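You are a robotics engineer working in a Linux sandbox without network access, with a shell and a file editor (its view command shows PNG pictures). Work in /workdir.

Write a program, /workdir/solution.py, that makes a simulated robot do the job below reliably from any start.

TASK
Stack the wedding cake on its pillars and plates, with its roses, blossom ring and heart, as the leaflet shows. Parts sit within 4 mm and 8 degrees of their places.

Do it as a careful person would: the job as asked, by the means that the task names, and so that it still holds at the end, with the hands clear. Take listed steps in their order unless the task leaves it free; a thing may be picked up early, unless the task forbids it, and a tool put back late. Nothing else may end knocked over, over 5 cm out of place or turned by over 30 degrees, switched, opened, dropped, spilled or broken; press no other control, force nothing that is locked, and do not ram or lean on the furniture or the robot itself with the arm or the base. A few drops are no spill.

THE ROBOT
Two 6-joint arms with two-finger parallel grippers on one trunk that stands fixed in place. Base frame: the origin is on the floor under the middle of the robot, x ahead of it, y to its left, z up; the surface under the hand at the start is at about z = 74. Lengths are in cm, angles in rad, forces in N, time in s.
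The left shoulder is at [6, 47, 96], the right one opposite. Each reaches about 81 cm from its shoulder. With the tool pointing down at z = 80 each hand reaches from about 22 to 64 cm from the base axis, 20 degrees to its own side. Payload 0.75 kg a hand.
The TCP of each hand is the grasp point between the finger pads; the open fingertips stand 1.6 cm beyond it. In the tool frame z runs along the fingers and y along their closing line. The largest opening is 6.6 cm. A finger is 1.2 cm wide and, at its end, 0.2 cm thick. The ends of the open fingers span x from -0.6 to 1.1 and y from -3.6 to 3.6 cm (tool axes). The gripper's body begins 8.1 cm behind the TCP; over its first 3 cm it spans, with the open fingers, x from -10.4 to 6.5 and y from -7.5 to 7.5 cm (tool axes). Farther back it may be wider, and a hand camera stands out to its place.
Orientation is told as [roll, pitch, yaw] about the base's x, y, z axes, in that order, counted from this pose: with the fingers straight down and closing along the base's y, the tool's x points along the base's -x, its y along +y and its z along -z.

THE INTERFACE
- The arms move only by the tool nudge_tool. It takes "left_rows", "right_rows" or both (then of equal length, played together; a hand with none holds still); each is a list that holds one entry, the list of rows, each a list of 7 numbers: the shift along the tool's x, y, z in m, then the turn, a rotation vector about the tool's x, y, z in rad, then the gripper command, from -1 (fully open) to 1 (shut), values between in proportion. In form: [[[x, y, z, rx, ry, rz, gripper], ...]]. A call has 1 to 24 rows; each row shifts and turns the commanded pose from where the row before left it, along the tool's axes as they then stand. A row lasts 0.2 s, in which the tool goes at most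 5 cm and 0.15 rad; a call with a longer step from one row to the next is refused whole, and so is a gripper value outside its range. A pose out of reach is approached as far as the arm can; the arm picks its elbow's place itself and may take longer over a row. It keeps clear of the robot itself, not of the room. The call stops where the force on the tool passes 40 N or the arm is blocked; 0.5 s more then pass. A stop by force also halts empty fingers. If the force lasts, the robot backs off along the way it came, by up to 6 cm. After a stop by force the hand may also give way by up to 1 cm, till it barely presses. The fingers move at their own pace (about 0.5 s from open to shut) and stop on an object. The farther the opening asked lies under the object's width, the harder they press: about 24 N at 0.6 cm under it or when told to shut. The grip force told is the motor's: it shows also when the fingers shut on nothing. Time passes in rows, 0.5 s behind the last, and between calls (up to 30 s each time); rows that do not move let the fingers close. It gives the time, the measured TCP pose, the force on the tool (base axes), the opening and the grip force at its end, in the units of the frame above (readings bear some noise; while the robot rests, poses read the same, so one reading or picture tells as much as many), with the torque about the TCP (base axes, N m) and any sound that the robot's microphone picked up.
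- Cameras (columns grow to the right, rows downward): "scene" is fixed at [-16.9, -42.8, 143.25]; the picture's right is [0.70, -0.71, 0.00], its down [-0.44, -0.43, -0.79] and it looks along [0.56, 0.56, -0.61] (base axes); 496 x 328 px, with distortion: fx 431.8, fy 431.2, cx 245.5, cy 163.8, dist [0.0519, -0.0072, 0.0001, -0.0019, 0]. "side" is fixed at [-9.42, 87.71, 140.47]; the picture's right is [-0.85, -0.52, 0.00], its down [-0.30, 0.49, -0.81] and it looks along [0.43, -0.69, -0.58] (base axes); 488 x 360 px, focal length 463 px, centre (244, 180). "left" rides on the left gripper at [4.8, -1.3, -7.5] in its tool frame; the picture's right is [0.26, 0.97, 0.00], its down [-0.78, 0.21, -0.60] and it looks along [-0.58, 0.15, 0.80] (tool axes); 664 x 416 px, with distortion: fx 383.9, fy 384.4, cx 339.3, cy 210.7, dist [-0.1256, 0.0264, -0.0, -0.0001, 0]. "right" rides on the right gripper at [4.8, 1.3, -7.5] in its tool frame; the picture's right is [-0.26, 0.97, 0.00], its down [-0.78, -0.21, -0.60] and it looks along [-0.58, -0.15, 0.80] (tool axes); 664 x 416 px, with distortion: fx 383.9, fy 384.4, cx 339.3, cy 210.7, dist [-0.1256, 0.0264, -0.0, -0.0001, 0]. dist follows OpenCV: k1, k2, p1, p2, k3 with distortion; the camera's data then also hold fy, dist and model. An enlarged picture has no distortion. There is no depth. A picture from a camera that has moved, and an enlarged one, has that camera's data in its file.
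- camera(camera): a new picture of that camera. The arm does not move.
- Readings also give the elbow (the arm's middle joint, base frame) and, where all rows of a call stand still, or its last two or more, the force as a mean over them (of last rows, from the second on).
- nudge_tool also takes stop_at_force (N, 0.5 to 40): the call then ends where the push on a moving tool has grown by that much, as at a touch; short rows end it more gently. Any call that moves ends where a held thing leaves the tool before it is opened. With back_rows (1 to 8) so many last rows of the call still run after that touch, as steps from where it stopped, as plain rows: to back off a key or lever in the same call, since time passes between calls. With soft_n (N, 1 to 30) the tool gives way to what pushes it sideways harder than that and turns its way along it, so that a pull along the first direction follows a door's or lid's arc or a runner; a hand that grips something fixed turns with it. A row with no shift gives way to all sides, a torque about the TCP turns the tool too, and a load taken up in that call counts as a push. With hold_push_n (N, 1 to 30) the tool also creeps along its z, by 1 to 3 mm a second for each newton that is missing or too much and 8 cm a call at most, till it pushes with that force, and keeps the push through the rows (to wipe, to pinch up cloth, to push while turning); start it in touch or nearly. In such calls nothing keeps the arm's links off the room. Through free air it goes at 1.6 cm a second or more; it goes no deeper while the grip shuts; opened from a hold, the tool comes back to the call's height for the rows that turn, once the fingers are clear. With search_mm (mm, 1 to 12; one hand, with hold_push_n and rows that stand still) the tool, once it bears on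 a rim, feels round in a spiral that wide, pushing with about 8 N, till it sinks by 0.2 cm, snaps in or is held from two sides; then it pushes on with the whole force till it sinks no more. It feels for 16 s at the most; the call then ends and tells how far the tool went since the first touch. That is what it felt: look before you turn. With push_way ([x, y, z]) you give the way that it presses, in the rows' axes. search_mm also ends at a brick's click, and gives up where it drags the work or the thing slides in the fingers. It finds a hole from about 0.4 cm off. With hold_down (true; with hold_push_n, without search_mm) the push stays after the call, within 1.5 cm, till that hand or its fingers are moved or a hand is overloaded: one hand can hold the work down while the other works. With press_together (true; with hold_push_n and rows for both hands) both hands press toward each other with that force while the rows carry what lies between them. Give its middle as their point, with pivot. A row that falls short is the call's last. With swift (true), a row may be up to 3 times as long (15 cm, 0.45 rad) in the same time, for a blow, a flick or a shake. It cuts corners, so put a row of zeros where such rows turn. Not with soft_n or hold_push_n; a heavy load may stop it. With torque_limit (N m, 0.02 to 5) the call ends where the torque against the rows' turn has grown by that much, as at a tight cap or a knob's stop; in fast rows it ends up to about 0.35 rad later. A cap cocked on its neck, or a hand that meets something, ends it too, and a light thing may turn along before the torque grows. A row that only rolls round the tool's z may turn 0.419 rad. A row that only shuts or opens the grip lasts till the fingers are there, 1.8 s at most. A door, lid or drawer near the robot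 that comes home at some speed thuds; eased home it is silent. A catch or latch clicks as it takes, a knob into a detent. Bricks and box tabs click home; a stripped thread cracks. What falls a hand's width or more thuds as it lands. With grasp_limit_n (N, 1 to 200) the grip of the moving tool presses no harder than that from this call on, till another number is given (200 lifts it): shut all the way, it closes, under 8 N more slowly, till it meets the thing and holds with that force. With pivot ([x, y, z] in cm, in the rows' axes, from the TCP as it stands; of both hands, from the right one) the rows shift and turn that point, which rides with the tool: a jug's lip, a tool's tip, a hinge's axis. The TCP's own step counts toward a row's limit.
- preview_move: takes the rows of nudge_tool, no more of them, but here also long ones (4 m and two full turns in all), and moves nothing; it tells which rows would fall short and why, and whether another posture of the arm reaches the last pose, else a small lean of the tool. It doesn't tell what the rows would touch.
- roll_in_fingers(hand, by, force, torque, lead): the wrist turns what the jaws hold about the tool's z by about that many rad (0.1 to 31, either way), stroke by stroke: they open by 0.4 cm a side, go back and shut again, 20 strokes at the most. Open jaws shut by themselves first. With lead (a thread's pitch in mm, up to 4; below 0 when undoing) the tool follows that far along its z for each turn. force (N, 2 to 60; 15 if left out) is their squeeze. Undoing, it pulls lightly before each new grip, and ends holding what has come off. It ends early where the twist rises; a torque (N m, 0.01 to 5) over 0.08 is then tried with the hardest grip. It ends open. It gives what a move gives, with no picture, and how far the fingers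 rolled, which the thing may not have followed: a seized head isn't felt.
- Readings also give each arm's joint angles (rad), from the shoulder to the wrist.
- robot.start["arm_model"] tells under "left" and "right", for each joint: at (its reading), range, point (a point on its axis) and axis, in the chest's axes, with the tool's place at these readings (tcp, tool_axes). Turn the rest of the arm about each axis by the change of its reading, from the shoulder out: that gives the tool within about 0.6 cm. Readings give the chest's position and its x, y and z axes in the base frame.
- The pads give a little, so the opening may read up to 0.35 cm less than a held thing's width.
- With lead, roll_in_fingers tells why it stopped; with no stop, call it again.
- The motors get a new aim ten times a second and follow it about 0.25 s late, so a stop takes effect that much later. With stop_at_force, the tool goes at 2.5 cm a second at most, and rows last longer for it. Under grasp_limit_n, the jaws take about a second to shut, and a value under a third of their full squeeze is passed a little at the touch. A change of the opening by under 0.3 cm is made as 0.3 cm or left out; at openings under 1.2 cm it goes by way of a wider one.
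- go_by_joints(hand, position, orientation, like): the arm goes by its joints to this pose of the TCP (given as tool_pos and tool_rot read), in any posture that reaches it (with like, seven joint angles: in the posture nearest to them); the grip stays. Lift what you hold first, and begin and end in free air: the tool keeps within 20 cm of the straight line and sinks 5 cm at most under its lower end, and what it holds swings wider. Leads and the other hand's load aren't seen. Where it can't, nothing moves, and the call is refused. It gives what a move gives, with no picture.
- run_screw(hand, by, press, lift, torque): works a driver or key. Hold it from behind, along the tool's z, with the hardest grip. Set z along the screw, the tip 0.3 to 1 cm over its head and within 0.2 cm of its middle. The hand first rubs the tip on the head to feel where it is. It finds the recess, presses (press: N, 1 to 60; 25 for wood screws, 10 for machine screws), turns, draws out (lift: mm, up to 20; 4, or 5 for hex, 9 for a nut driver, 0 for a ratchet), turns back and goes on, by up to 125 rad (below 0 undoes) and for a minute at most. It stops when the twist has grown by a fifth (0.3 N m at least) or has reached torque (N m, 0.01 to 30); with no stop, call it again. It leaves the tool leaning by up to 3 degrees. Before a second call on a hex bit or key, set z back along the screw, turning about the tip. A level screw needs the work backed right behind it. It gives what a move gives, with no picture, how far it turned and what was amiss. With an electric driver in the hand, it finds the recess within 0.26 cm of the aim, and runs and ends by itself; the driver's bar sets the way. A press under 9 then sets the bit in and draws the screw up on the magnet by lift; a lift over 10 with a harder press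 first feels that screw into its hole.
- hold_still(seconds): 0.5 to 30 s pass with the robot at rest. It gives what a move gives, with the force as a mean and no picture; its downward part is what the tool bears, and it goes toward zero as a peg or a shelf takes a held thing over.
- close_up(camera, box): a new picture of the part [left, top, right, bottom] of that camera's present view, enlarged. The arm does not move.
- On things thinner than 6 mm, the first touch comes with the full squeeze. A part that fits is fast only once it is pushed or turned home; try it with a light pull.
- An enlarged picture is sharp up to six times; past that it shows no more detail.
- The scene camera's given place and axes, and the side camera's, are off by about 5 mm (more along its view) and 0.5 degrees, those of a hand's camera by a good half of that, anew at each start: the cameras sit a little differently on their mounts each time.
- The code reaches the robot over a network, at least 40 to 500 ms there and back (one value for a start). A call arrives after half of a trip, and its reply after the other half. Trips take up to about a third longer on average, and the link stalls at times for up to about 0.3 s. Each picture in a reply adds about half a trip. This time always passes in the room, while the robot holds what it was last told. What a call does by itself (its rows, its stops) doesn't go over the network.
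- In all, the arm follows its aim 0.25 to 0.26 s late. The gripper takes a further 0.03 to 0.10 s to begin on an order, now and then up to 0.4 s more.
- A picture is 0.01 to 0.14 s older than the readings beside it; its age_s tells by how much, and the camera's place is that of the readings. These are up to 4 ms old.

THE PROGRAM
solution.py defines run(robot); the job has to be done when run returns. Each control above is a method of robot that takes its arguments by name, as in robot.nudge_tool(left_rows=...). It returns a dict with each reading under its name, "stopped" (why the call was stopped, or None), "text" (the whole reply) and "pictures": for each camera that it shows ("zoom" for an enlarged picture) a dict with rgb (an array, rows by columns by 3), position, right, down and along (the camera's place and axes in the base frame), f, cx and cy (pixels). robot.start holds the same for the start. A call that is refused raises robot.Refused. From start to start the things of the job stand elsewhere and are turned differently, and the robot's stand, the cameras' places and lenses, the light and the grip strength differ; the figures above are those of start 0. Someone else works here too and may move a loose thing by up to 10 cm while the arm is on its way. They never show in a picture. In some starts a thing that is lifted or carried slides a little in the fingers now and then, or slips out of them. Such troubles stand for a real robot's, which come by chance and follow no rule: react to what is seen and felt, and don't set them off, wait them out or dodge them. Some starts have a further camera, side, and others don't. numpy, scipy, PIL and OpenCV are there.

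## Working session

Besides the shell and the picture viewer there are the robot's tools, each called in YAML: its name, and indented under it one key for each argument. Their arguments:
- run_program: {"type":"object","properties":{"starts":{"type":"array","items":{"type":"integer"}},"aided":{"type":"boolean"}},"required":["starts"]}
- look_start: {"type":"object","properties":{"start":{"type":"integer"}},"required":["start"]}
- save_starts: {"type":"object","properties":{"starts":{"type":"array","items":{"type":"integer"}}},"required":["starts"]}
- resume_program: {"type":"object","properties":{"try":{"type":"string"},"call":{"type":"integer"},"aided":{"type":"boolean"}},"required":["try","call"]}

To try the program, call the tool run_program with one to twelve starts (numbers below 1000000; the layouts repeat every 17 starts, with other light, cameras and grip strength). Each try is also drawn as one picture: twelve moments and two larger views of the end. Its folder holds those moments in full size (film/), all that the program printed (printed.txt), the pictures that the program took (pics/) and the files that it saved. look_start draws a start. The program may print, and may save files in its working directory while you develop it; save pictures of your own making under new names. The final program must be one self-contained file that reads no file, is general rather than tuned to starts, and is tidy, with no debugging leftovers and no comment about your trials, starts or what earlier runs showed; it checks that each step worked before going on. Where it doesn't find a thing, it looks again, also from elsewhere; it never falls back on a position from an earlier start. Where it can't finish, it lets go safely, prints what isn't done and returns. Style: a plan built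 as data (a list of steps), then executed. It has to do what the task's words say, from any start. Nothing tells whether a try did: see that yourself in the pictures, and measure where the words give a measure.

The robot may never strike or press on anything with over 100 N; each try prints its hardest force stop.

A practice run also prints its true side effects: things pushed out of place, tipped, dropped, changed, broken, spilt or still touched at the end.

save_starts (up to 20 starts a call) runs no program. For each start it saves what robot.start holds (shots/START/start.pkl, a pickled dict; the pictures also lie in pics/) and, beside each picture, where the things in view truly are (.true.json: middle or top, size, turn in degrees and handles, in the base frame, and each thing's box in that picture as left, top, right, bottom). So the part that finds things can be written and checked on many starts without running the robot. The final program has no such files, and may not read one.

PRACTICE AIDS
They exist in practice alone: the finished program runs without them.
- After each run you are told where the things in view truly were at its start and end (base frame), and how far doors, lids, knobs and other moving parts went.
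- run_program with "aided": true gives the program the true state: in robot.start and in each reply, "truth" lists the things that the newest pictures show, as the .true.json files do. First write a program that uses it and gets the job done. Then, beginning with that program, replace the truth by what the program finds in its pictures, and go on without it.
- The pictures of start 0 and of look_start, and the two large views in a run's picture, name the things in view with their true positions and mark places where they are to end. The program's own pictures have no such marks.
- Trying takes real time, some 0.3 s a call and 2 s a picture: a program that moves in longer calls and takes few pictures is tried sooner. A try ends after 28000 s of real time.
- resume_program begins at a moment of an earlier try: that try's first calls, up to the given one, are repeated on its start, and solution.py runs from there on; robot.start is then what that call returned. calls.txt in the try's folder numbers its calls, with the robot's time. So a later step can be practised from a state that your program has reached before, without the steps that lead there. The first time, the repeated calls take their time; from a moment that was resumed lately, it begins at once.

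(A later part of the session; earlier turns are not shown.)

```bash
cd /workdir && cat src/g_find.py
```

```text
# ---------------------------------------------------------------- finding things

CAKE_MARKS = np.vstack([[0, 0, 7.5], ring_at(CUPS, 7.1), ring_at(PEGS["bottom"], 7.0)])


def thinned(items, count):
    """At most so many of the items, picked evenly but in no regular pattern."""
    return items[np.argsort(np.arange(len(items)) * 0.618034 % 1)[:count]]


def blobs(mask):
    _, _, stats, centres = cv2.connectedComponentsWithStats(
        cv2.morphologyEx(np.uint8(mask), cv2.MORPH_CLOSE, np.ones((3, 3))))
    return centres[(stats[:, 4] > 20) & (stats[:, 4] < 1500) & (stats[:, 2:4].max(1) < 60)]


def spot_cake(view):
    """Finds the bottom tier by its green sockets and gold pegs: its pose, the marks seen and their pixels."""
    hue, tint = hue_and_tint(view.image)
    lit = view.image[..., 1] > 45
    sockets = blobs(lit & (abs(hue + 125) < 27) & (tint > 0.22))
    pixels = np.vstack([sockets, blobs(lit & (abs(hue + 62) < 25) & (tint > 0.4))])
    rays = view.rays(pixels)
    spots = (view.eye + rays * (TABLE + 7.2 - view.eye[2]) / rays[:, 2:].clip(None, -0.1))[:, :2]
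    unlike = (np.arange(9)[:, None] < 5) != (np.arange(len(spots)) < len(sockets))
    best, most = None, 4.6
    for centre in spots[:len(sockets)]:
        for arm in spots[:len(sockets)] - centre:
            size, angle = np.linalg.norm(arm) / CUPS[0, 0], np.arctan2(arm[1], arm[0])
            if 0.75 < size < 1.3:
                pose = standing([*centre, TABLE], wrapped(angle, np.pi / 2))
                misses = np.linalg.norm(carry(pose, size * CAKE_MARKS)[:, None, :2] - spots, axis=-1) + 9 * unlike
                merit, seen = np.exp(-(misses.min(1) / 1.2) ** 2).sum(), misses.min(1) < 1.5
                if merit > most:
                    best, most = (pose, CAKE_MARKS[seen], pixels[misses.argmin(1)[seen]]), merit
    return best


def calibrate_on_marks(sightings, cake):
    """Roughly fits an arm's calibration and the cake's place to the marks seen in some views."""
    first = sightings[0][0]
    calibration, start = first.postures[first.hand].calibration, cake.pose
    scale = np.r_[Calibration.SPREAD, (0.1, 0.1, 0.01) if cake.seen else (2, 2, 0.1)]

    def misses(x):
        calibration.values = x[:16] * scale[:16]
        cake.pose = standing(start[:3, 3] + [*(x * scale)[16:18], 0], yaw_of(start) + x[18] * scale[18])
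        rows = [x]
        for view, points, pixels in sightings:
            view.refresh()
            miss = (view.project(carry(cake.pose, points))[0] - pixels).ravel() / 2.5
            rows.append(miss / (1 + miss ** 2 / 9) ** 0.25)
        return np.concatenate(rows)

    misses(least_squares(misses, np.r_[calibration.values / scale[:16], 0, 0, 0], ftol=1e-3).x)


def paint_layers(view, shrink):
    """For each paint but the dark one, how well each pixel of the shrunk picture suits it."""
    image = np.float32(cv2.resize(view.image, tuple(view.size // shrink), interpolation=cv2.INTER_AREA))
    (hue, tint), brightness = hue_and_tint(image), image.mean(-1)
    light = brightness / np.percentile(brightness, 90)

    def near(middle, width):
        return ramp(abs(hue - middle), width + 8, width)

    rosy = near(18, 17) * ramp(tint, 0.35, 0.55) * ramp(image[..., 0], 15, 25)
    return np.array([ramp(tint, 0.5 - 0.13 * near(-40, 20), 0.22) * ramp(light, 0.3, 0.45),
                     near(-116, 24) * ramp(tint, 0.15, 0.3) * ramp(light, 0.1, 0.2),
                     near(-62, 11) * ramp(tint, 0.45, 0.7) * ramp(light, 0.13, 0.22),
                     rosy * ramp(image[..., 1], 12, 26), rosy * ramp(image[..., 1], 38, 22),
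                     near(83, 9) * ramp(tint, 0.35, 0.55)])


class Volume:
    """How well each cell of a box suits each paint in all the views that show it."""

    def __init__(self, views, low, high, cell, known):
        self.low, self.cell = np.array(low, float), cell
        nx, ny, nz = self.size = np.ceil((np.array(high) - low) / cell).astype(int) + 1
        sources = []
        for view in views:
            mask, paints = view.open_pixels(3), paint_layers(view, 3)
            for thing in known:
                for solid in thing.shape.solids:
                    view.blot(paints[PAINTS.index("gold")] if solid.paint == "gold" else mask, thing.pose, solid, 3)
            lens = np.diag([*(view.size // 3 / view.size), 1]) @ np.array(
                [[view.focal, 0, view.centre[0] - 1], [0, view.focal, view.centre[1] - 1], [0, 0, 1]])
            layers = np.float32(np.dstack([*(np.log(0.12 + 0.88 * paints) * mask), mask]))
            sources.append((layers, lens @ view.camera[:3, :3].T, self.low - view.eye))
        self.cells = np.zeros((nz, nx, ny, 6), np.uint8)
        for level in range(nz):
            total = np.tile(np.float32([-1.0] * 6 + [0.5]), (nx, ny, 1))
            for layers, lens, corner in sources:
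                mapping = lens @ np.c_[[0, cell, 0], [cell, 0, 0], corner + level * cell * UP]
                total += cv2.warpPerspective(layers, mapping, (ny, nx), flags=cv2.INTER_LINEAR | cv2.WARP_INVERSE_MAP)
            self.cells[level] = 255 * np.exp(total[..., :6] / total[..., 6:])

    def at(self, points, paints):
        x, y, z = (((points[..., k] - self.low[k]) / self.cell + 0.5).astype(int).clip(0, self.size[k] - 1)
                   for k in range(3))
        return self.cells[z, x, y, paints] / np.float32(255)


def turns(tilts, count, span=2 * np.pi, first=0.0, spin=0.0):
    return [about(2, first + span * k / count) @ about(1, np.radians(tilt)) @ about(2, spin)
            for tilt in tilts for k in range(count)]


UPRIGHT, ASKEW = [np.eye(3)], turns([0], 13, 0.65, -0.3)
PILLAR_RESTS = [UPRIGHT, turns([90], 18, np.pi), turns([78, 66], 24), turns([52, 35], 16)]
ROSE_RESTS = [UPRIGHT, turns([56], 16), turns([90, 120], 12), turns([180], 1)]
DISC_RESTS = [UPRIGHT, turns([12], 10), turns([25, 40], 14), turns([55, 72], 24)]
RESTS = {"long": PILLAR_RESTS, "short": PILLAR_RESTS, "pink": ROSE_RESTS, "red": ROSE_RESTS,
         "ring": [UPRIGHT, turns([25, 45], 10)], "heart": [turns([0], 16, np.pi), turns([95], 24, spin=np.pi / 2)],
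         "middle": DISC_RESTS, "top": DISC_RESTS, "large": DISC_RESTS, "small": DISC_RESTS,
         "bottom": [UPRIGHT], "left tray": [ASKEW], "right tray": [ASKEW], "leaflet": [ASKEW]}
LARGE, SMALL = ("middle", "top", "large", "small"), ("ring", "red", "pink", "heart", "long", "short")
TRAYS, PLAIN_EDGES = ("left tray", "right tray"), ("bottom", *LARGE, "long", "short")
PARTS = (*LARGE, "ring", "heart", *["red"] * 2, *["pink", "long", "short"] * 4)
USUAL = {  # the edge score and the colour merit of a true find, and how far the edges are trusted
    "middle": (0.68, 0.45, 0.8), "top": (0.58, 0.5, 0.8), "large": (0.58, 0.4, 0.8), "small": (0.6, 0.4, 0.8),
    "ring": (0.6, 0.4, 0.7), "red": (0.25, 0.36, 0.4), "pink": (0.22, 0.38, 0.4), "heart": (0.5, 0.16, 0.95),
    "long": (0.6, 0.4, 0.85), "short": (0.62, 0.4, 0.85)}
PLAIN_COLOUR = {"ring": lathe([(1.45, 1.25), (1.45, 1.45)], "green"), "heart": heart("gold"),
                **{kind: Shape([SHAPES[kind].solids[0],
                                lathe([(radius, ICING[kind] - 0.3), (radius, ICING[kind] - 0.1)], "white", step=0.6)])
                   for kind, radius in (("middle", 5.7), ("top", 3.7))}}


def template(kind, turn, top):
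    """Points just inside and just outside the sides of a shape that is turned so, their paints and weights.

    They are counted from the shape's lowest point, which is given too.
    """
    shape = SHAPES[kind]
    edges, corners = PLAIN_COLOUR.get(kind, shape).edges, shape.corners @ turn.T
    foot = corners[corners[:, 2] < corners[:, 2].min() + 0.05].mean(0)
    points, outward = edges[:, :3] @ turn.T - foot, unit(edges[:, 6:9] + edges[:, 9:12]) @ turn.T * [1, 1, 0]
    keep = np.flatnonzero((np.linalg.norm(outward, axis=1) > 0.6) & (points[:, 2] < top))
    keep = keep[np.unique(np.c_[np.round(points[keep] / (0.3 + 0.1 * shape.radius)), edges[keep, 13]],
                          axis=0, return_index=True)[1]]
    points, outward, paints = points[keep], unit(outward[keep]), edges[keep, 13].astype(int)
    weights = np.bincount(paints)[paints] ** -0.4
    depth = np.where(np.bincount(paints)[paints] > len(paints) / 3, 0.45, 0.25)[:, None]
    return points - depth * outward, points + 0.6 * outward, paints, weights / weights.sum(), foot


def proposals(volume, kind, floor, count, families=1):
    """The likeliest poses of this kind of thing in so many of the ways in which it may rest, each with its merit."""
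    shape, found = SHAPES[kind], []
    stride = 1 if shape.radius < 9 else 2
    x, y = np.meshgrid(*(volume.low[k] + volume.cell * np.arange(0, volume.size[k], stride) for k in (0, 1)))
    ground = np.c_[x.ravel(), y.ravel(), floor(np.c_[x.ravel(), y.ravel()])]
    ground = ground[ground[:, 2] < TABLE + ICING["bottom"]]
    for family in RESTS[kind][:families]:
        merits, poses = [], []
        for turn in family:
            inner, outer, paints, weights, foot = template(kind, turn, volume.size[2] * volume.cell)
            main = np.flatnonzero(paints == np.bincount(paints).argmax())
            feet = ground
            for probe in np.array_split(main[np.linspace(0, len(main) - 1, 7).astype(int)], [2]) if stride == 1 else ():
                feet = feet[volume.at(feet[:, None] + inner[probe], paints[probe]).mean(1) > 0.22]
            merits.append((volume.at(feet[:, None] + inner, paints) - 0.8 * volume.at(feet[:, None] + outer, paints))
                          @ weights)
            best = np.argsort(-merits[-1])[:60 * count]
            merits[-1] = merits[-1][best]
            poses.append(frame(feet[best] - foot, turn))
        merits, poses = np.concatenate(merits), np.concatenate(poses)
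        middles = carry(poses, shape.centre)
        for _ in range(count):
            if len(merits) and merits.max() > 0.06:
                best = merits.argmax()
                found.append((merits[best], poses[best]))
                merits[np.linalg.norm(middles - middles[best], axis=1) < 0.5 * shape.radius] = 0
    return found


def floor_under(things):
    """A function that gives the height of the table, or of the tray or cake on it, at level places."""
    def floor(places):
        heights = np.full(len(places), TABLE)
        for thing in things:
            local = carry(inverse(thing.pose), np.c_[places, np.zeros(len(places))])[:, :2]
            if "tray" in thing.kind:
                heights[(abs(local) < TRAY_HALF).all(1)] = TRAY_TOP
            elif thing.kind == "bottom":
                for radius, top in ((11.2, 1.0), (8.8, ICING["bottom"])):
                    heights[np.linalg.norm(local, axis=1) < radius] = TABLE + top
        return heights

    return floor


def table_edge(views, things):
    """How near to the robot the views show the table's wood to reach, in front of the trays."""
    start = min(thing.place[0] for thing in things if thing.kind in TRAYS) - TRAY_HALF[0]
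    x, y = np.meshgrid(start - np.arange(1, 11), things[0].place[1] + np.arange(-30, 31, 2))
    points, wood, seen = ring_at(np.c_[x.ravel(), y.ravel()], TABLE), 0, 0
    for view in views:
        pixels, depth = view.project(points)
        shown = view.inside(pixels, depth) & ~view.hidden(points, [*things, Thing("stand", frame())])
        hue, tint = hue_and_tint(sample(view.image, pixels))
        wood += (shown & (abs(hue + 40) < 22) & (tint > 0.2)).reshape(x.shape).sum(0)
        seen += shown.reshape(x.shape).sum(0)
    return start - np.r_[wood > 0.85 * seen + 3, False].argmin()


def views_of(thing, views, scene, count):
    """The views that show most of a thing."""
    shown = np.array([(line.weights * line.scale).sum() for line in (view.outline(thing, scene) for view in views)])
    return [views[k] for k in np.argsort(-shown)[:count] if shown[k] > 0]


def resting(thing, floor):
    """Sets what is expected of a thing that rests about where it was seen: level on the floor, if it nearly is."""
    x, y, z = thing.place
    height = floor(thing.place[None, :2])[0]
    if lean_of(thing.pose) < 0.06 and abs(z - height) < 0.35:
        return thing.expect(spread([0.6, 0.6, 0.04], [0.01, 0.01, 0.3]), standing([x, y, height], yaw_of(thing.pose)))
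    return thing.expect(spread([0.6, 0.6, 0.4], 0.2))


def overlap(one, two):
    """How deep two things reach into each other."""
    between = np.linalg.norm(one.middle - two.middle)
    if between > one.shape.radius + two.shape.radius:
        return 0.0
    depths = [-a.shape.distance(carry(inverse(a.pose) @ b.pose, np.vstack([b.shape.skin, b.shape.centres])), 0.1).min()
              for a, b in ((one, two), (two, one))]
    return max(2.2 - between, *depths)


def turn_to_fit(views, thing, scene, count):
    """Tries a thing with a square pattern at so many turns about its axis, and keeps the one that fits best."""
    guesses = thing.pose @ standing((0, 0, 0), wrapped(np.arange(count) * np.pi / 2 / count, np.pi / 2))
    fit_from(guesses, views, thing, scene, spread(0.3, 0.1), reach=(0.4, 0.2, 0.12))


def candidates(volume, views, known, kind, count, families=1):
    """Things of this kind where the colours suggest them, fitted to the pictures' edges."""
    found = []
    for merit, pose in proposals(volume, kind, floor_under(known), count, families):
        level = lean_of(pose) < 0.01 and kind not in LARGE
        thing = Thing(kind, pose).expect(spread([0.6, 0.6, 0.15], [0.02, 0.02, 0.3]) if level else spread(0.5, 0.15))
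        if any(overlap(thing, other) > 0.9 for other in known if other.kind not in TRAYS):
            continue
        some = views_of(thing, views, known, 8)
        if len(some) > 1:
            fit(some, [thing], known, [thing], reach=(0.5, 0.3, 0.2, 0.12) if kind in SMALL else (0.9, 0.5, 0.3), steady=True)
            if kind not in SMALL and thing.score > 0.15:
                turn_to_fit(some, thing, known, 1 if kind == "top" else 7)
            thing.merit = merit * min(len(some) / 5, 1)
            found.append(thing)
    return [thing for thing in found if all(overlap(thing, other) < 0.6 for other in known if other.kind in LARGE)]


def edge_proposals(views, scene, kind, spots, count):
    """The resting poses around these spots in which a part's outline best meets the edges in one of the views."""
    shape, found = SHAPES[kind], []
    for view, spot, turn in itertools.product(views, spots, thinned(np.vstack(RESTS[kind][:3]), 44)):
        thing = Thing(kind, frame(spot - [*turn[:2] @ shape.centre, (shape.corners @ turn[2]).min()], turn))
        line = view.outline(thing, scene)
        if len(line.weights) > 8:
            ray, middle = view.rays(view.project(thing.middle)[0] + view.slide(line, 3.0)), thing.middle - view.eye
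            thing.pose = shifted(thing.pose, ray * middle[2] / ray[2] - middle)
            fit([view], [thing], scene, [thing.expect(spread([0.3, 0.3, 0.05], 0.1))], reach=(0.25, 0.12), steady=True)
            found.append(thing)
    found.sort(key=lambda thing: -thing.score * np.sqrt(thing.seen))
    free = (thing.pose for thing in found if all(overlap(thing, other) < 0.9 for other in scene))
    return list(itertools.islice(free, count))


def likeness(thing):
    """About 1 for a thing whose edges and colours are there, and less for one that only seems so."""
    score, merit, trust = USUAL[thing.kind]
    return (thing.score / score) ** trust * min(thing.merit / merit, 1.2) ** (1.1 - trust)


def shows(views, part, scene):
    """Whether a part that has just been fitted to these views is really there."""
    score, merit, trust = USUAL[part.kind]
    return part.score > (0.3 + 0.4 * trust) * score and colour_share(views, part, scene) > min(merit, 0.38)


def find_parts(views, known, wanted, box, least):
    """Finds what it can of the wanted kinds of parts in a box, the large ones first; and the near misses."""
    found, doubtful, wanted = [], [], list(wanted)
    rounds = (LARGE, 2, 1, 0.8), (LARGE, 4, 4, least), (SMALL, 2, 4, 0.85), (SMALL, 5, 4, least)
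    for kinds, extra, families, needed in rounds:
        kinds, scene = [kind for kind in kinds if kind in wanted], known + found
        if kinds:
            volume = Volume(views, *box, 0.3, [thing for thing in scene if "tray" not in thing.kind])
            pool = [thing for kind in kinds
                    for thing in candidates(volume, views, scene, kind, wanted.count(kind) + extra, families)]
            for thing in sorted(pool, key=likeness, reverse=True):
                if thing.kind in wanted and all(overlap(thing, other) < 0.6 for other in found):
                    if likeness(thing) > needed:
                        found.append(thing)
                        wanted.remove(thing.kind)
                    elif likeness(thing) > 0.35 and all(overlap(thing, other) < 0.3 for other in doubtful):
                        doubtful.append(thing)
    return found, [thing for thing in doubtful if thing.kind in wanted][:len(wanted) + 1]
```

```bash
cd /workdir && cat src/h_bench.py
```

```text
# ---------------------------------------------------------------- the robot and what it knows

LOW_THINGS = blocks((18, 90, -70, 90, TABLE, TABLE + 9.5))
QUARTERS = {  # where each is sought, from the bottom tier
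    "left tray": [(-26, 2), (26, 56)], "right tray": [(-26, -56), (26, -2)], "leaflet": [(7, -46), (40, 46)]}


def bounds(points):
    return points.min(0), points.max(0)


def box_around(points):
    """The corners of the room over the table in which parts near these points are sought."""
    low, high = bounds(points)
    return np.array([max(low[0] - 3, 18.5), low[1] - 3, TABLE + 0.2]), np.array([*high[:2] + 3, TABLE + 7.2])


class Bench:
    """Both arms, the things that have been found, and the ways to look at them."""

    def __init__(self, robot):
        self.robot = robot
        self.arms = {hand: Arm(robot, hand) for hand in HANDS}
        for hand, arm in self.arms.items():
            arm.other = self.arms[OTHER[hand]]
        self.searched = []
        self.forget_all()

    def forget_all(self):
        for hand, arm in self.arms.items():
            arm.calibration = Calibration(hand, arm.calibration.given_mount)
        self.things, self.cake, self.edge, self.doubt = [], None, None, (0.12, 0.003)
        self.unknown = [(LOW_THINGS, frame())]

    @property
    def centre(self):
        """The middle between the trays, or the bottom tier's as long as they have not been found."""
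        trays = [thing.place for thing in self.things if thing.kind in TRAYS]
        return np.mean(trays, 0) if len(trays) == 2 else self.cake.place

    def stacked(self):
        return [self.cake] + [thing for thing in self.things if thing.seat]

    def room(self, arm, without=(), alone=False, seen=False):
        """What this arm has to keep clear of; alone leaves out the other arm, seen what has not been looked at."""
        other = arm.other
        bodies = [(thing.shape, thing.pose) for thing in self.things if not thing.holder and thing not in without]
        if not alone:
            bodies += arm_bodies(other.hand, other.tool(), other.opening)
            bodies += [(other.held.shape, other.tool() @ other.held.pose)] if other.held else []
        return Room(bodies if seen else bodies + self.unknown)

    def route(self, arm, goal, margins):
        """A clear way to these joint readings; the other arm makes way if it has to and is free."""
        other, room = arm.other, self.room(arm)
        gaps = [space.clearance(arm.hand, arm.calibration.tool(goal)[None], arm.opening, arm.held)[0]
                for space in (room, self.room(arm, alone=True))]
        free = gaps[0] > min(gaps[1] - 0.01, 0.8 if other.held else 1.5)
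        path = find_route(arm, room, arm.q, goal, margins) if free else None
        if path is None and not other.held and abs(other.q - REST).max() > 0.1:
            self.travel(other, REST)
            path = find_route(arm, self.room(arm), arm.q, goal)
        if path is None:
            raise Trouble(f"the {arm.hand} arm has no clear way")
        return path

    def travel(self, arm, goal):
        """Goes to these joint readings. Where the robot balks, the arm goes back a little and takes a wider way."""
        for margins in MARGINS:
            start, path = arm.q, self.route(arm, goal, margins)
            arm.slack = Slack(*self.doubt)
            with suppress(Balked):
                return arm.follow(paced(path, 1.3 if arm.held else 2.2), learn=0.4)
            reached = np.linalg.norm(path - arm.q, axis=1).argmin()
            arm.follow(paced(np.vstack([start, path[:reached]])[:-11:-1], 1.3))
        raise Trouble(f"the robot does not let its {arm.hand} arm pass")

    def open_to(self, arm, opening):
        """Sets an empty hand's opening, where there is room for that."""
        if abs(arm.opening - opening) > 0.3:
            if opening > arm.opening and self.room(arm).clearance(arm.hand, arm.tool()[None], opening)[0] < 0.8:
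                self.travel(arm, REST)
            arm.set_opening(opening)

    def edge_away(self, arm, ways, length):
        """Shifts the tool as far as it reaches, up to this length, along that one of the ways which has most room."""
        tool = arm.tool()
        paths = frame(tool[:3, 3] + unit(ways)[:, None] * np.arange(0.5, length, 0.5)[:, None], tool[:3, :3])
        spare = self.room(arm, seen=True).clearance(arm.hand, paths, arm.opening, arm.held)
        reached = np.isfinite(awkwardness(arm.calibration.joints(paths), care=0.3)).cumprod(1)
        best = (reached * (spare + 1)).sum(1).argmax()
        if reached[best].any():
            arm.glide(paths[best, reached[best].sum() - 1])

    def back_out(self, arm):
        """Lifts a held part that may stand in something, and frees a hand that has no clear way to its rest."""
        tool, room = arm.tool(), self.room(arm, alone=True, seen=True)
        if arm.held and room.gaps(carry(tool @ arm.held.pose, arm.held.shape.skin)).min() < 1.0:
            self.edge_away(arm, UP[None], 4)
        if find_route(arm, self.room(arm, alone=True), arm.q, REST) is None:
            back, outward = -tool[:3, 2], unit((tool[:3, 3] - SHOULDER[arm.hand]) * [1, 1, 0])
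            self.edge_away(arm, np.array([UP, back, UP + back, UP + outward, UP - outward, 2 * UP - [1, 0, 0]]), 8.5)

    def rest(self):
        """Takes both arms out of the way, the one that is nearer its own side first."""
        for arm in sorted(self.arms.values(), key=lambda arm: abs(arm.tool()[1, 3] - SHOULDER[arm.hand][1])):
            self.travel(arm, REST)
            if not arm.held:
                self.open_to(arm, WIDE_OPEN)

    def look(self, arm, centre=None, radius=None):
        """A picture from this hand, enlarged around the centre if one is given."""
        whole = [0, 0, *arm.lens["rgb"].shape[1::-1]]
        reply = self.robot.close_up(camera=arm.hand, box=whole if centre is None else arm.frame_around(centre, radius))
        picture = reply["pictures"]["zoom"]
        balance = white_balance(picture["rgb"]) if arm.balance is None else arm.balance
        return View(arm.hand, picture, {hand: each.posture() for hand, each in self.arms.items()}, balance)

    def look_from(self, arm, tool):
        self.travel(arm, arm.calibration.joints(tool))
        return self.look(arm)

    def find_cake(self):
        """Finds roughly where the bottom tier is, and returns the view that shows it."""
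        for hand, x, y in (("left", 27, 12), ("right", 27, -2), ("left", 23, 26), ("left", 34, 8), ("right", 25, -20)):
            view = self.look_from(self.arms[hand], frame([x, y, 105], tool_turn(0, 0.05)))
            found = spot_cake(view)
            if found:
                self.cake = Thing("bottom", found[0]).expect(spread([3, 3, 0.01], [0.001, 0.001, 0.1]))
                self.things.append(self.cake)
                behind = shifted(standing(self.cake.place), [11, 0, 0])
                self.unknown += [(SHAPES["leaflet"], shifted(behind, [0, y, 0])) for y in (-18, 10)]
                return view
        raise Trouble("the bottom tier was not found")

    def confirm_cake(self, view):
        """Takes an earlier picture of the bottom tier again, to see that it still stands there."""
        arm = self.arms[view.hand]
        self.travel(arm, view.postures[view.hand].q)
        view.refresh()
        then, now = spot_cake(view), spot_cake(self.look(arm))
        if not (then and now) or np.linalg.norm((then[0] - now[0])[:3, 3]) > 0.6:
            raise Trouble("the bottom tier has been moved")

    def calibrate(self, arm, count=5):
        """Looks at the bottom tier from the postures that tell most about this arm's errors."""
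        room, top = self.room(arm, alone=True), self.cake.place + 6.5 * UP
        tools = thinned(gazes(arm, top, (22, 27, 32), (42, 58, 75), aims=(0.35, 0.5)), 400)
        marks = sight_lines(arm, tools, carry(self.cake.pose, CAKE_MARKS)).any(-1).sum(1)
        usable = (marks > 6) & (room.clearance(arm.hand, tools, arm.opening) > 2.2)
        tools, marks = tools[usable], marks[usable]
        postures = arm.calibration.joints(tools)
        slopes = np.array([np.c_[sum(arm.calibration.sensitivity(q)), np.eye(6)[:, [0, 1, 5]]] for q in postures])
        infos = np.swapaxes(slopes, 1, 2) @ Slack().info @ slopes
        known, sightings = np.diag(np.r_[Calibration.SPREAD, 3, 3, 0.1] ** -2.0), []
        merits = 0.3 * marks - awkwardness(postures)
        for _ in range(min(2 * count, len(tools))):
            best = (merits + np.linalg.slogdet(known + infos)[1] - 0.25 * abs(postures - arm.q).max(1)).argmax()
            merits[best] = -np.inf
            view = self.look_from(arm, tools[best])
            found = spot_cake(view)
            if found and np.linalg.norm(found[0][:3, 3] - self.cake.place) < 9:
                arm.balance = view.balance if arm.balance is None else arm.balance
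                known, sightings = known + infos[best], sightings + [(view, *found[1:])]
            if len(sightings) == count:
                break
        if len(sightings) < 3:
            raise Trouble(f"the {arm.hand} hand's camera does not find the bottom tier")
        views = [view for view, *_ in sightings]
        calibrate_on_marks(sightings, self.cake)
        fit(views, [self.cake], loose=[] if self.cake.seen else [self.cake], calibrate=True, slide=0.9,
            reach=(0.4, 0.3, 0.2))
        return views

    def scan(self, arm, points, count, earlier=(), distances=(24, 30), elevations=(55, 75)):
        """Pictures that, with the earlier ones, show these points from several sides."""
        aims = points[np.linspace(0, len(points) - 1, min(len(points), 9)).astype(int)]
        tools = np.vstack([gazes(arm, aim, distances, elevations, headings=10, aims=(0.3, 0.5)) for aim in aims])
        tools = thinned(tools, 900)
        room, screens = self.room(arm, alone=True), self.room(arm, alone=True, seen=True)
        known, views = np.tile(np.eye(3) / 60 ** 2, (len(points), 1, 1)), []
        for view in earlier:
            shown = view.inside(*view.project(points)) & ~view.hidden(points, self.things)
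            known += insight(unit(points - view.eye) / 30 * shown[:, None])
        for _ in range(count if len(tools) else 0):
            tool, learnt = best_gaze(arm, room, screens, tools, points, known)
            if tool is not None:
                views.append(self.look_from(arm, tool))
                known, tools = known + learnt, tools[np.linalg.norm(tools - tool, axis=(1, 2)) > 3]
        return views

    def ground(self, hand):
        """Points over the part of the table where this arm's parts may be."""
        x, y = (grid.ravel() for grid in np.meshgrid(np.arange(-17, 21, 3.3), np.arange(0, 50, 3.3)))
        points = self.centre + np.c_[x, SIDE[hand] * y, np.full(len(x), 2.0)]
        beside = np.linalg.norm((points - self.cake.place)[:, :2], axis=1) > 12
        return points[beside & (points[:, 0] > 19.5) & ((x < 14) | (y > 16))]

    def table_box(self):
        return box_around(self.centre + [[-40, -53, 0], [21, 55, 0]])

    def find_furniture(self, views, kinds):
        """Finds the trays or the leaflet, each on its side of the cake."""
        for kind in kinds:
            low, high = self.cake.place + np.c_[QUARTERS[kind], [0.2, 1.2]]
            found = proposals(Volume(views, low, high, 0.4, [self.cake]), kind, floor_under([]), 3)
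            thing = Thing(kind, frame())
            if found:
                fit_from([pose for _, pose in found], views, thing, self.things, spread([1, 1, 0.01], [0.001, 0.001, 0.06]),
                         reach=(0.8, 0.5, 0.3))
            if thing.score < 0.15:
                raise Trouble(f"the {kind} was not found")
            self.things.append(thing.expect(thing.info))

    def missing(self):
        kinds = list(PARTS)
        for thing in self.things:
            if thing.kind in kinds:
                kinds.remove(thing.kind)
        return kinds

    def nearest_arm(self, place):
        return min(self.arms.values(), key=lambda arm: np.linalg.norm(place - SHOULDER[arm.hand]))

    def gather(self, views, box, grounds):
        """Finds the missing parts in the views, and adds closer views and ones from elsewhere as long as it has to."""
        for least in (0.78, 0.7, 0.55):
            found, doubtful = find_parts(views, self.things, self.missing(), box, least)
            self.things += found
            if not self.missing() or least < 0.6:
                return
            for thing in doubtful:
                points = thing.middle + ring_at(circle(1.2, 4), 1.2)
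                views += self.scan(self.nearest_arm(thing.place), points, 3, distances=(17, 21))
            for hand, points in grounds.items() if len(doubtful) < len(self.missing()) or least < 0.75 else ():
                views += self.scan(self.arms[hand], points, 3, views, distances=(20, 26))

    def landmarks(self):
        """The things with edges that are plain enough to set the views right by."""
        return [thing for thing in self.things if thing.kind not in ("leaflet", "pink", "red", "heart") and not thing.holder]

    def map_table(self):
        """Calibrates the arms and finds everything on the table."""
        first, views = self.find_cake(), []
        for hand, arm in self.arms.items():
            views += self.calibrate(arm)
            views += self.scan(arm, self.ground(hand), 8)
        self.confirm_cake(first)
        self.find_furniture(views, (*TRAYS, "leaflet"))
        fit(views, self.landmarks(), self.things, self.landmarks(), reach=(0.8, 0.5, 0.3, 0.2, 0.12), calibrate=True)
        self.unknown = self.unknown[:1]
        self.gather(views, self.table_box(), {hand: self.ground(hand) for hand in HANDS})
        for thing in self.landmarks():
            if thing.kind in PARTS:
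                resting(thing, floor_under(self.things))
        fit(views, self.landmarks(), self.things, self.landmarks(), reach=(0.25, 0.15, 0.1), calibrate=True)
        self.unknown, self.edge, self.doubt = [], table_edge(views, self.things), (0.25, 0.007)

    def survey(self):
        """Maps the table, from the beginning again if that goes wrong."""
        for _ in range(2):
            try:
                return self.map_table()
            except Trouble:
                self.rest()
                self.forget_all()
        self.map_table()

    def beware(self, radius=9):
        """Allows for things that are not known: low ones all over the table, and ones on the stack or this near it."""
        top = max(thing.place[2] + HEIGHT[thing.kind] for thing in self.stacked()) + 5
        column = Shape([lathe([(radius, TABLE), (radius, top)], "dark", self.cake.place[:2], step=100)])
        self.unknown = [(LOW_THINGS, frame()), (column, frame())]

    def stack_shows(self):
        """Whether the last fit found the stack where it is believed to be."""
        scores, seen = np.array([(thing.score, thing.seen) for thing in self.stacked() if thing.kind in PLAIN_EDGES]).T
        return scores @ seen > 0.42 * seen.sum()

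    def find_stack(self, arm):
        """Finds the bottom tier where it has been moved to, with what is stacked on it."""
        x, y, _ = self.cake.place
        for each in self.arms.values():
            self.back_out(each)
        self.rest()
        self.beware(19)
        views = self.scan(arm, self.cake.place + ring_at(circle(13, 8), 2.0), 6, distances=(30, 38, 46))
        volume = Volume(views, [x - 24, y - 24, TABLE + 0.2], [x + 24, y + 24, TABLE + 7], 0.4, [])
        found = max(candidates(volume, views, [], "bottom", 2), key=lambda thing: thing.score, default=None)
        if found is None:
            raise Trouble("the bottom tier was not found")
        fit(views, [found], loose=[found.expect(spread([1, 1, 0.01], [0.001, 0.001, 0.1]), standing(
            [*found.place[:2], TABLE], yaw_of(found.pose)))], reach=(0.5, 0.3, 0.2, 0.12))
        turn = wrapped(yaw_of(found.pose) - yaw_of(self.cake.pose), np.pi / 2)
        move = standing([*found.place[:2], TABLE], yaw_of(self.cake.pose) + turn) @ inverse(self.cake.pose)
        for thing in self.stacked():
            thing.pose = move @ thing.pose
        self.unknown = []

    def recheck(self, views):
        """Sets the views right by the things that they show, and forgets the loose parts that are not there."""
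        fit(views, self.landmarks(), self.things, reach=(0.6, 0.35, 0.2, 0.12))
        for part in [thing for thing in self.things if thing.kind in PARTS and not thing.seat]:
            some = views_of(part, views, self.things, 6)
            if sum(view.inside(*view.project(part.middle), 40) for view in some) > 2:
                fit(some, [part], self.things, [resting(part, floor_under(self.things))], steady=True)
                if not shows(some, part, self.things):
                    self.things.remove(part)

    def search(self, arm, spots, count):
        """Looks for the missing parts around these spots of the table, with so many pictures to begin with."""
        points = np.c_[spots, floor_under(self.things)(spots) + 1.5][spots[:, 0] > 19.5]
        self.beware()
        views = self.scan(arm, points, count) if len(points) else []
        if views:
            self.recheck(views)
            self.gather(views, box_around(points), {arm.hand: points})
        self.unknown = []

    def look_around(self, place):
        spots = place[:2] + np.vstack([circle(radius, count) for radius, count in ((3, 5), (7, 10), (11, 14))])
        self.search(self.nearest_arm(place), spots, 7)

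    def look_afar(self):
        """Looks behind the trays and beyond their ends, as far as the arms reach."""
        leaflet = next(thing for thing in self.things if thing.kind == "leaflet")
        x, y = np.mgrid[-17:40:3.3, -2:62:3.3].reshape(2, -1)
        for hand, arm in self.arms.items():
            points = self.centre + np.c_[x, SIDE[hand] * y, np.full(len(x), 2.0)]
            local, (low, high) = carry(inverse(leaflet.pose), points), bounds(leaflet.shape.corners)
            behind = (local[:, 0] > low[0]) & (local[:, 1] > low[1]) & (local[:, 1] < high[1])
            near = np.linalg.norm(points - SHOULDER[hand], axis=1) < 78
            if self.missing():
                self.search(arm, points[near & ~behind & ((x > 11) | (y > 48)), :2], 10)

    def look_everywhere(self):
        """Finds the trays and all the loose parts anew, and the cake if it has been moved."""
        self.beware()
        grounds = {hand: self.ground(hand) for hand in HANDS}
        views = [view for hand, arm in self.arms.items() for view in self.scan(arm, grounds[hand], 9)]
        self.things = self.stacked() + [thing for thing in self.things if thing.kind == "leaflet"]
        fit(views, self.landmarks(), self.things, reach=(0.5, 0.3, 0.2, 0.12))
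        if not self.stack_shows():
            self.find_stack(self.nearest_arm(self.cake.place))
            self.beware()
        self.find_furniture(views, TRAYS)
        fit(views, self.landmarks(), self.things, self.things[-2:], reach=(0.5, 0.3, 0.2, 0.12))
        self.gather(views, self.table_box(), grounds)
        self.unknown = []
```

```bash
cd /workdir && cat src/j_job.py src/k_run.py
```

```text
# ---------------------------------------------------------------- the job

GRIP_FORCE = {"pink": 8, "red": 8, "ring": 10, "heart": 15, "long": 15, "short": 15, **dict.fromkeys(LARGE, 200)}
SETBACKS = 14
FIRM_PUSH = 8.0  # as it reads; about 5 N of it are friction
AIMS = (0.0, 0.0, 0.13, -0.13)  # along the watching hand's line of sight, where the cameras are least sure


def nearest_turn(seat, pose, order):
    """The seat, turned about its axis toward the pose in steps that look the same (any turn, for a round part)."""
    yaw = yaw_of(inverse(seat) @ pose)
    return seat @ standing((0, 0, 0), yaw if order == AROUND else yaw - wrapped(yaw, 2 * np.pi / order))


class Job(Bench):
    """Carries out the steps of the plan."""

    @property
    def failures(self):
        """What a step may end in: a trouble, a refused call, or a fit or a pose that cannot be worked out."""
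        return Trouble, self.robot.Refused, ValueError

    def support(self, step):
        return next(thing for thing in self.stacked() if thing.kind == step.support)

    def seat(self, step, spot, near=None):
        """A part's pose when it is in place, turned like a pose near it; a plate's lies over the pillars as they stand."""
        support = self.support(step)
        seat = standing(carry(support.pose, [*step.spots[spot], step.height]), yaw_of(support.pose))
        tops = [carry(thing.pose, HEIGHT[thing.kind] * UP) for thing in self.things
                if thing.seat and thing.kind in ("long", "short") and thing.seat[0].support == step.support]
        if step.kind in ("large", "small") and len(tops) == 4:
            seat[:2, 3] = np.mean(tops, 0)[:2]
        if step.kind == "heart":
            seat = standing(seat[:3, 3], np.pi / 2 + wrapped(yaw_of(self.cake.pose), np.pi / 2))
        return seat if near is None else nearest_turn(seat, near, step.order)

    def measure(self, views, parts=(), slide=0.0):
        """Fits these parts and what is stacked to the views; the bottom tier is the anchor."""
        loose = [thing for thing in self.stacked()[1:] if thing.kind in PLAIN_EDGES and thing not in parts]
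        for thing in loose:
            thing.expect(spread([0.07, 0.07, 0.03], [0.008, 0.008, 0.02]), self.seat(*thing.seat, thing.pose))
        fit(views, [self.cake, *loose, *parts], self.things, [*loose, *parts], slide=slide)

    def watch(self, handling, step):
        """The other hand's picture of the seat."""
        watcher, seat = handling.arm.other, self.seat(step, handling.spot)
        return self.look(watcher, carry(seat, step.depth * UP), 3.0 + SHAPES[step.kind].radius)

    def observe(self, handling, step, earlier=()):
        """Measures the held part over its seat with both cameras. Returns the views and the part's seat."""
        arm, part = handling.arm, handling.part
        arm.other.loosen(0.0)
        views = [*earlier, self.watch(handling, step), self.look(arm)]
        usual, before = part.score, part.pose
        self.measure(views, [part.expect(spread(0.1, 0.04))], slide=0.0 if earlier else 0.3)
        if part.score < (0.92 if earlier and part.kind in LARGE else 0.75) * usual:
            fitted, score, part.pose, views = part.pose, part.score, before, views[-2:]
            self.regain(views, part)
            much_better = part.score > max(0.58, 1.5 * score) and part.seen > 5
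            if not (much_better or part.score > 0.85 * usual and part.seen > 9):
                part.pose, part.score = fitted, score
        return views, self.seat(step, handling.spot, arm.tool() @ part.pose)

    def regain(self, views, part):
        """Finds how a part lies in the fingers, where it may have slid or swung."""
        loosely, start = spread([0.3, 0.12, 0.3], [0.04, 0.12, 0.05]), part.pose
        self.measure(views, [part.expect(loosely)], slide=0.8)
        swings = [frame(PAD, about(1, angle)) @ frame(-PAD) @ start for angle in (0.2, -0.2, 0.45, -0.45)]
        fit_from([part.pose, *swings], views, part, self.things, loosely, slide=0.8)
        if part.kind in LARGE:
            turn_to_fit(views, part, self.things, 7)
        self.measure(views, [part.expect(loosely)], slide=0.3)

    def vantages(self, arm, step, seat):
        """Up to two tool poses from which the other hand sees the held part over its seat; the better one comes last."""
        watcher, hover = arm.other, shifted(seat, (step.depth + 0.5) * UP) @ inverse(arm.held.pose)
        entry = carry(seat, (step.depth + 0.25) * UP)
        points = entry + ring_at(PEGS[step.support] @ seat[:2, :2].T if step.kind in ("large", "small") else circle(0.3, 3), 0.0)
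        bodies = [(thing.shape, thing.pose) for thing in self.things if not thing.holder]
        bodies += [*arm_bodies(arm.hand, hover, arm.opening), (arm.held.shape, shifted(seat, (step.depth + HOVER) * UP))]
        screens = Room(bodies)
        room = Room(bodies + [body for shift in ([0, 0, 2.5], [0, 0, -step.depth - 0.5], -STAND_OFF * hover[:3, 2])
                              for body in arm_bodies(arm.hand, shifted(hover, shift), arm.opening + 1.6)])
        distances = np.array([14, 18, 24]) + (3 if step.kind in LARGE else 0)
        tools = gazes(watcher, entry - (step.depth > 2) * UP, distances, (6, 15, 27, 42), aims=(0.25, 0.5))
        tools = tools[sight_lines(watcher, tools, entry[None] + (HOVER + 1.0) * UP).any((1, 2))]
        known = np.eye(3) / 80 ** 2 + 0.3 * insight(sight_lines(arm, hover[None], points))[0]
        main, learnt = best_gaze(watcher, room, screens, tools, points, known)
        if main is None:
            return []
        if step.kind == "top":
            points = points + (HOVER - 0.4) * UP
            tools = gazes(watcher, points[0], (13, 16, 20), (-33, -25), aims=(0.25, 0.5))
        else:
            sights = unit(carry(np.r_[[main], tools], watcher.calibration.mount()[None, :3, 3])[:, 0] - entry)
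            tools = tools[sights[1:] @ sights[0] < 0.9]
        second, _ = best_gaze(watcher, room, screens, tools, points, known + learnt)
        return [main] if second is None else [second, main]

    def hover_pose(self, handling, step):
        """The easiest of the tool poses that hold the part, as it lies in the fingers, over its seat."""
        arm, order = handling.arm, step.order
        seat = self.seat(step, handling.spot, arm.tool() @ arm.held.pose)
        tools = seat @ standing((0, 0, 0), np.arange(order) * 2 * np.pi / order) @ inverse(arm.held.pose)
        room = self.room(arm, alone=True, without=[arm.held])
        costs = working_costs(arm, room, tools, arm.opening + 0.9, step.depth + HOVER, np.zeros(order))
        if not np.isfinite(costs).any():
            nearly = shifted(tools, 0.35 * UP)
            costs = working_costs(arm, room, nearly, arm.opening + 0.6, step.depth + HOVER - 0.35, np.zeros(order), care=0.6)
        if not np.isfinite(costs).any():
            raise Trouble(f"the {arm.hand} arm cannot bring the part to its place")
        hovers = shifted(tools, (step.depth + HOVER) * UP)
        efforts = abs(np.nan_to_num(arm.calibration.joints(hovers)) - arm.q).max(1)
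        return hovers[(costs + 0.1 * efforts + 0.6 * efforts.clip(0, 0.3)).argmin()]

    def pick(self, handling):
        """Looks at the part from close by, takes it and lifts it."""
        arm, part = handling.arm, handling.part
        back = frame([0, 0, -STAND_OFF])
        self.open_to(arm, min(handling.width + 1.6, WIDE_OPEN))
        self.travel(arm, arm.calibration.joints(part.pose @ handling.grasp @ back))
        believed, view = part.place, self.look(arm)
        arm.slack.info = Slack().info
        fit([view], [part], self.things, [part.expect(spread([0.5, 0.5, 0.05], [0.01, 0.01, 0.06]))], slide=0.8)
        if not shows([view], part, self.things) and all(np.linalg.norm(believed - place) > 0.7 for place in self.searched):
            raise Lost(part, believed)
        if handling.gap < 1.6:
            arm.set_opening(handling.width + handling.gap)
        tool = part.pose @ handling.grasp
        spare = self.room(arm, without=[part], alone=True).clearance(arm.hand, tool[None], arm.opening)[0]
        tool = shifted(tool, np.clip(-spare, 0, 0.9 if part.kind == "heart" else 0.3) * UP)
        arm.settle(tool @ frame([0, 0, -2.0]), PAD, tool[:3, 2], tolerance=0.12)
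        arm.glide(tool, step=0.4)
        arm.set_opening(0, GRIP_FORCE[part.kind])
        if abs(arm.opening - handling.width) > 0.55 or arm.opening < 0.25:
            arm.set_opening(handling.width + handling.gap)
            arm.glide(tool @ back)
            raise Lost(part, believed)
        part.origin, part.pose = part.pose, inverse(arm.tool()) @ part.pose
        part.pose[1, 3] = inverse(handling.grasp)[1, 3]
        part.holder, arm.held = arm.hand, part
        arm.glide(shifted(arm.tool(), 3.0 * UP), step=0.5)

    def bring(self, handling, step):
        """Carries the held part over its seat and finds how it lies in the fingers. Returns the views of it."""
        arm, watcher, views, sought = handling.arm, handling.arm.other, [], False
        for _ in range(6):
            hover = self.hover_pose(handling, step)
            handling.aim = shifted(hover, -(step.depth + HOVER) * UP)
            if views and apart(arm.tool(), hover) < 3.0:
                return views
            views, vantages = [], self.vantages(arm, step, self.seat(step, handling.spot, hover @ arm.held.pose))
            if not vantages:
                arm.shunned.append(handling.aim)
                continue
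            self.travel(arm, arm.calibration.joints(hover))
            for tool in vantages:
                if apart(watcher.tool(), tool) > 1.5:
                    self.travel(watcher, watcher.calibration.joints(tool))
                views.append(self.watch(handling, step))
            views.append(self.look(arm))
            self.regain(views, handling.part)
            if not (sought or self.stack_shows()):
                self.find_stack(watcher)
                views, sought = [], True
        raise Trouble(f"a part for {step.name} cannot be held still where the other hand sees it")

    def line_up(self, handling, step, views, aim):
        """Holds the part upright just over its seat, as both cameras see it. Tells whether that came about."""
        arm, part = handling.arm, handling.part
        seat = self.seat(step, handling.spot, arm.tool() @ part.pose)
        offset = aim * unit((seat[:3, 3] - views[-2].eye) * [1, 1, 0]) + (step.depth + 0.55) * UP
        for attempt in range(5):
            arm.settle(shifted(seat, offset) @ inverse(part.pose), part.place, -UP)
            views, seat = self.observe(handling, step, views[:1])
            miss = twist_between(shifted(seat, offset), arm.tool() @ part.pose)
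            if np.linalg.norm(miss[:2]) < 0.1 + 0.02 * attempt and np.linalg.norm(miss[3:]) < 0.04 + 0.008 * attempt:
                return True
        return False

    def lower(self, handling, step):
        """Lowers the part straight into its seat, and lifts it again if it catches. Tells whether it went in."""
        arm, part = handling.arm, handling.part
        seat, most = self.seat(step, handling.spot), max(FIRM_PUSH, arm.push + 2.5)
        for height in [step.depth - 0.8] * (step.depth > 1.5) + [0.05, -0.15]:
            above = carry(arm.tool(), part.place)[2] - seat[2, 3]
            bears = arm.sink(above - height, max(above - step.depth, 0), most)
            _, seat = self.observe(handling, step)
            miss = twist_between(seat, arm.tool() @ part.pose)
            caught = miss[2] > (0.45 if bears else step.depth - 0.3)
            if caught or np.linalg.norm(miss[:2]) > 0.6 or np.linalg.norm(miss[3:]) > 0.17:
                arm.glide(shifted(arm.tool(), (step.depth + HOVER - miss[2]) * UP), step=0.4)
                return False
            if bears or miss[2] < 0.3:
                break
        return True

    def let_go(self, arm):
        """Opens the fingers as far as there is room for, and draws them back."""
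        part, tool = arm.held, arm.tool()
        roomy = self.room(arm).clearance(arm.hand, tool[None], arm.opening + 1.8)[0] > 0.3
        part.pose, part.holder, arm.held = tool @ part.pose, None, None
        arm.set_opening(arm.opening + (1.8 if roomy else 1.0))
        arm.glide(tool @ frame([0, 0, -STAND_OFF]), step=0.5)

    def sits(self, step, spot, part):
        miss = twist_between(part.pose, self.seat(step, spot, part.pose))
        return np.linalg.norm(miss[:3]) < 0.36 and np.linalg.norm(miss[3:]) < 0.125

    def check(self, step, spot, part, views):
        """Marks a part as stacked if the views show it in its seat."""
        guesses = [self.seat(step, spot, part.pose), part.pose]
        self.measure(views, [part.expect(spread(0.15, 0.05))], slide=0.3)
        fit_from(guesses, views, part, self.things, spread(0.1, 0.05))
        if not (shows(views, part, self.things) and self.sits(step, spot, part)):
            raise Lost(part, part.place)
        part.seat = step, spot

    def place(self, handling, step):
        """Brings the held part into its seat and lets go. Returns both hands' views of it."""
        for aim in AIMS:
            if self.line_up(handling, step, self.bring(handling, step), aim) and self.lower(handling, step):
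                self.let_go(handling.arm)
                handling.arm.other.loosen(0.0)
                return [self.watch(handling, step), self.look(handling.arm)]
        raise Trouble(f"a part of {step.name} would not go into its seat")

    def free_spots(self, step):
        return [spot for spot in range(len(step.spots)) if all(thing.seat != (step, spot) for thing in self.things)]

    def free_seats(self, step):
        return {spot: self.seat(step, spot) for spot in self.free_spots(step)}

    def choose(self, step):
        """How the next part of a step is taken, and by which rule it is set in; one that lies on the cake goes first."""
        parts = [thing for thing in self.things if thing.kind == step.kind and not thing.seat]
        on_cake = [part for part in parts if part.middle[2] > TABLE + ICING["bottom"]]
        if not parts:
            raise Trouble(f"a part for {step.name} was not found")
        ways = [(step, self.free_seats(step)), (step, {})]
        if step.kind == "heart" and not on_cake:  # once it stands in its socket, it can be turned
            ways.insert(1, (replace(step, any_turn=True), self.free_seats(step)))
        for care, (way, seats) in itertools.product((1.0, 0.5), ways):
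            handling = choose_handling(self, way, on_cake or parts, seats, care)
            if handling:
                return handling, way
        raise Trouble(f"no hand can take a part for {step.name}")

    def advance(self, step):
        """Brings one more part of this step to its place, or nearer to it. A tool pose that fails is shunned."""
        handling, way = self.choose(step)
        try:
            self.open_to(handling.arm.other, WIDE_OPEN)
            self.pick(handling)
            if handling.spot is not None:
                return self.check(step, handling.spot, handling.part, self.place(handling, way))
        except Trouble:
            handling.arm.shunned.append(handling.aim)
            raise
        self.set_down(handling.arm)

    def set_down(self, arm):
        """Lays the held part on a free spot, or back where it was; it then has to be found again."""
        part = arm.held
        step = next(step for step in PLAN if step.kind == part.kind and self.free_spots(step))
        onward = onward_test(self, replace(step, any_turn=step.kind == "heart"), self.free_seats(step).values())
        tool = parking(self, arm, onward)
        if tool is None:
            tool = shifted(part.origin, 0.2 * UP) @ inverse(part.pose)
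            spare = self.room(arm, alone=True).clearance(arm.hand, tool[None], arm.opening)[0]
            tool = shifted(tool, np.clip(-spare, 0, 2.5) * UP)
        self.travel(arm, arm.calibration.joints(shifted(tool, 4 * UP)))
        arm.settle(shifted(tool, 1.5 * UP), PAD, -UP, tolerance=0.2)
        arm.glide(tool, step=0.3)
        self.let_go(arm)
        raise Lost(part, part.place)

    def look_on_cake(self, step):
        """Looks for a missing part of this step in the free seats, then askew on them and beside them."""
        support, height = self.support(step), step.height if step.kind in LARGE else ICING[step.support]
        spots = carry(support.pose, ring_at(np.vstack([MIDDLE, circle(support.shape.radius / 2, 6)]), height))
        self.beware()
        views = [view for arm in self.arms.values()
                 for view in self.scan(arm, spots + 1.5 * UP, 3, distances=(18, 24), elevations=(25, 45, 65))]
        self.unknown = []
        self.measure(views, slide=0.5)
        spins = standing((0, 0, 0), np.arange(8 if step.kind == "heart" else 1) * np.pi / 8)
        part, guesses, cocked = Thing(step.kind, frame()), [], turns([8] if step.kind in LARGE else [20, 38], 8)
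        for spot, seat in self.free_seats(step).items():
            fit_from(seat @ spins, views, part, self.things, spread(0.1, 0.05))
            if step.kind in LARGE:
                turn_to_fit(views, part, self.things, 7)
                self.measure(views, [part.expect(spread(0.15, 0.05))], slide=0.3)
            if shows(views, part, self.things) and self.sits(step, spot, part):
                part.seat = step, spot
                return self.things.append(part)
            guesses += [part.pose, *shifted(seat, 0.6 * step.depth * UP) @ frame(np.zeros(3), np.array(cocked))]
        fits = []
        for guess in guesses + edge_proposals(views[::3], self.things, step.kind, spots, 12):
            part = Thing(step.kind, guess).expect(spread(0.3, 0.15))
            fit(views, [part], self.things, [part], steady=True)
            if step.kind in LARGE:
                turn_to_fit(views, part, self.things, 7)
            if shows(views, part, self.things):
                fits.append(part)
        if fits:
            self.things.append(max(fits, key=lambda part: part.score))

    def free_hands(self):
        for arm in self.arms.values():
            self.back_out(arm)
        for arm in self.arms.values():
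            if arm.held:
                self.set_down(arm)
        self.rest()

    def recover(self, step, trouble):
        """Frees the hands, and looks for what is not where it was believed to be."""
        self.free_hands()
        if isinstance(trouble, Lost):
            self.things.remove(trouble.part)
            self.searched.append(trouble.place)
            if np.linalg.norm((trouble.place - self.cake.place)[:2]) < 11:
                self.look_on_cake(step)
            if self.missing():
                self.look_around(trouble.place)
        if self.missing() or not isinstance(trouble, Lost):
            self.look_everywhere()
            if step.kind in self.missing():
                self.look_on_cake(step)
            self.look_afar()

    def execute(self, plan):
        """Does the steps in their order, each till all its parts are seen to be in place."""
        goes, trouble = 0, Trouble("not all parts were found") if self.missing() else None
        for step in plan:
            while self.free_spots(step):
                goes += 4 if trouble and step.kind in self.missing() else 1
                if goes > len(self.stacked()) + SETBACKS:
                    raise trouble or Trouble(f"a part of {step.name} does not sit as it should")
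                try:
                    if trouble:
                        self.recover(step, trouble)
                        trouble = None
                    if self.free_spots(step):
                        self.advance(step)
                except self.failures as error:
                    trouble = error

    def withdraw(self):
        """Puts down what a hand still holds, and takes the hands away."""
        for _ in range(3):
            with suppress(*self.failures):
                return self.free_hands()
        with suppress(*self.failures):
            self.rest()


def run(robot):
    job = Job(robot)
    try:
        job.survey()
        job.execute(PLAN)
    except job.failures as trouble:
        print(f"Stopped, as {trouble}. Not done:", ", ".join(step.name for step in PLAN if job.free_spots(step)))
    job.withdraw()
```

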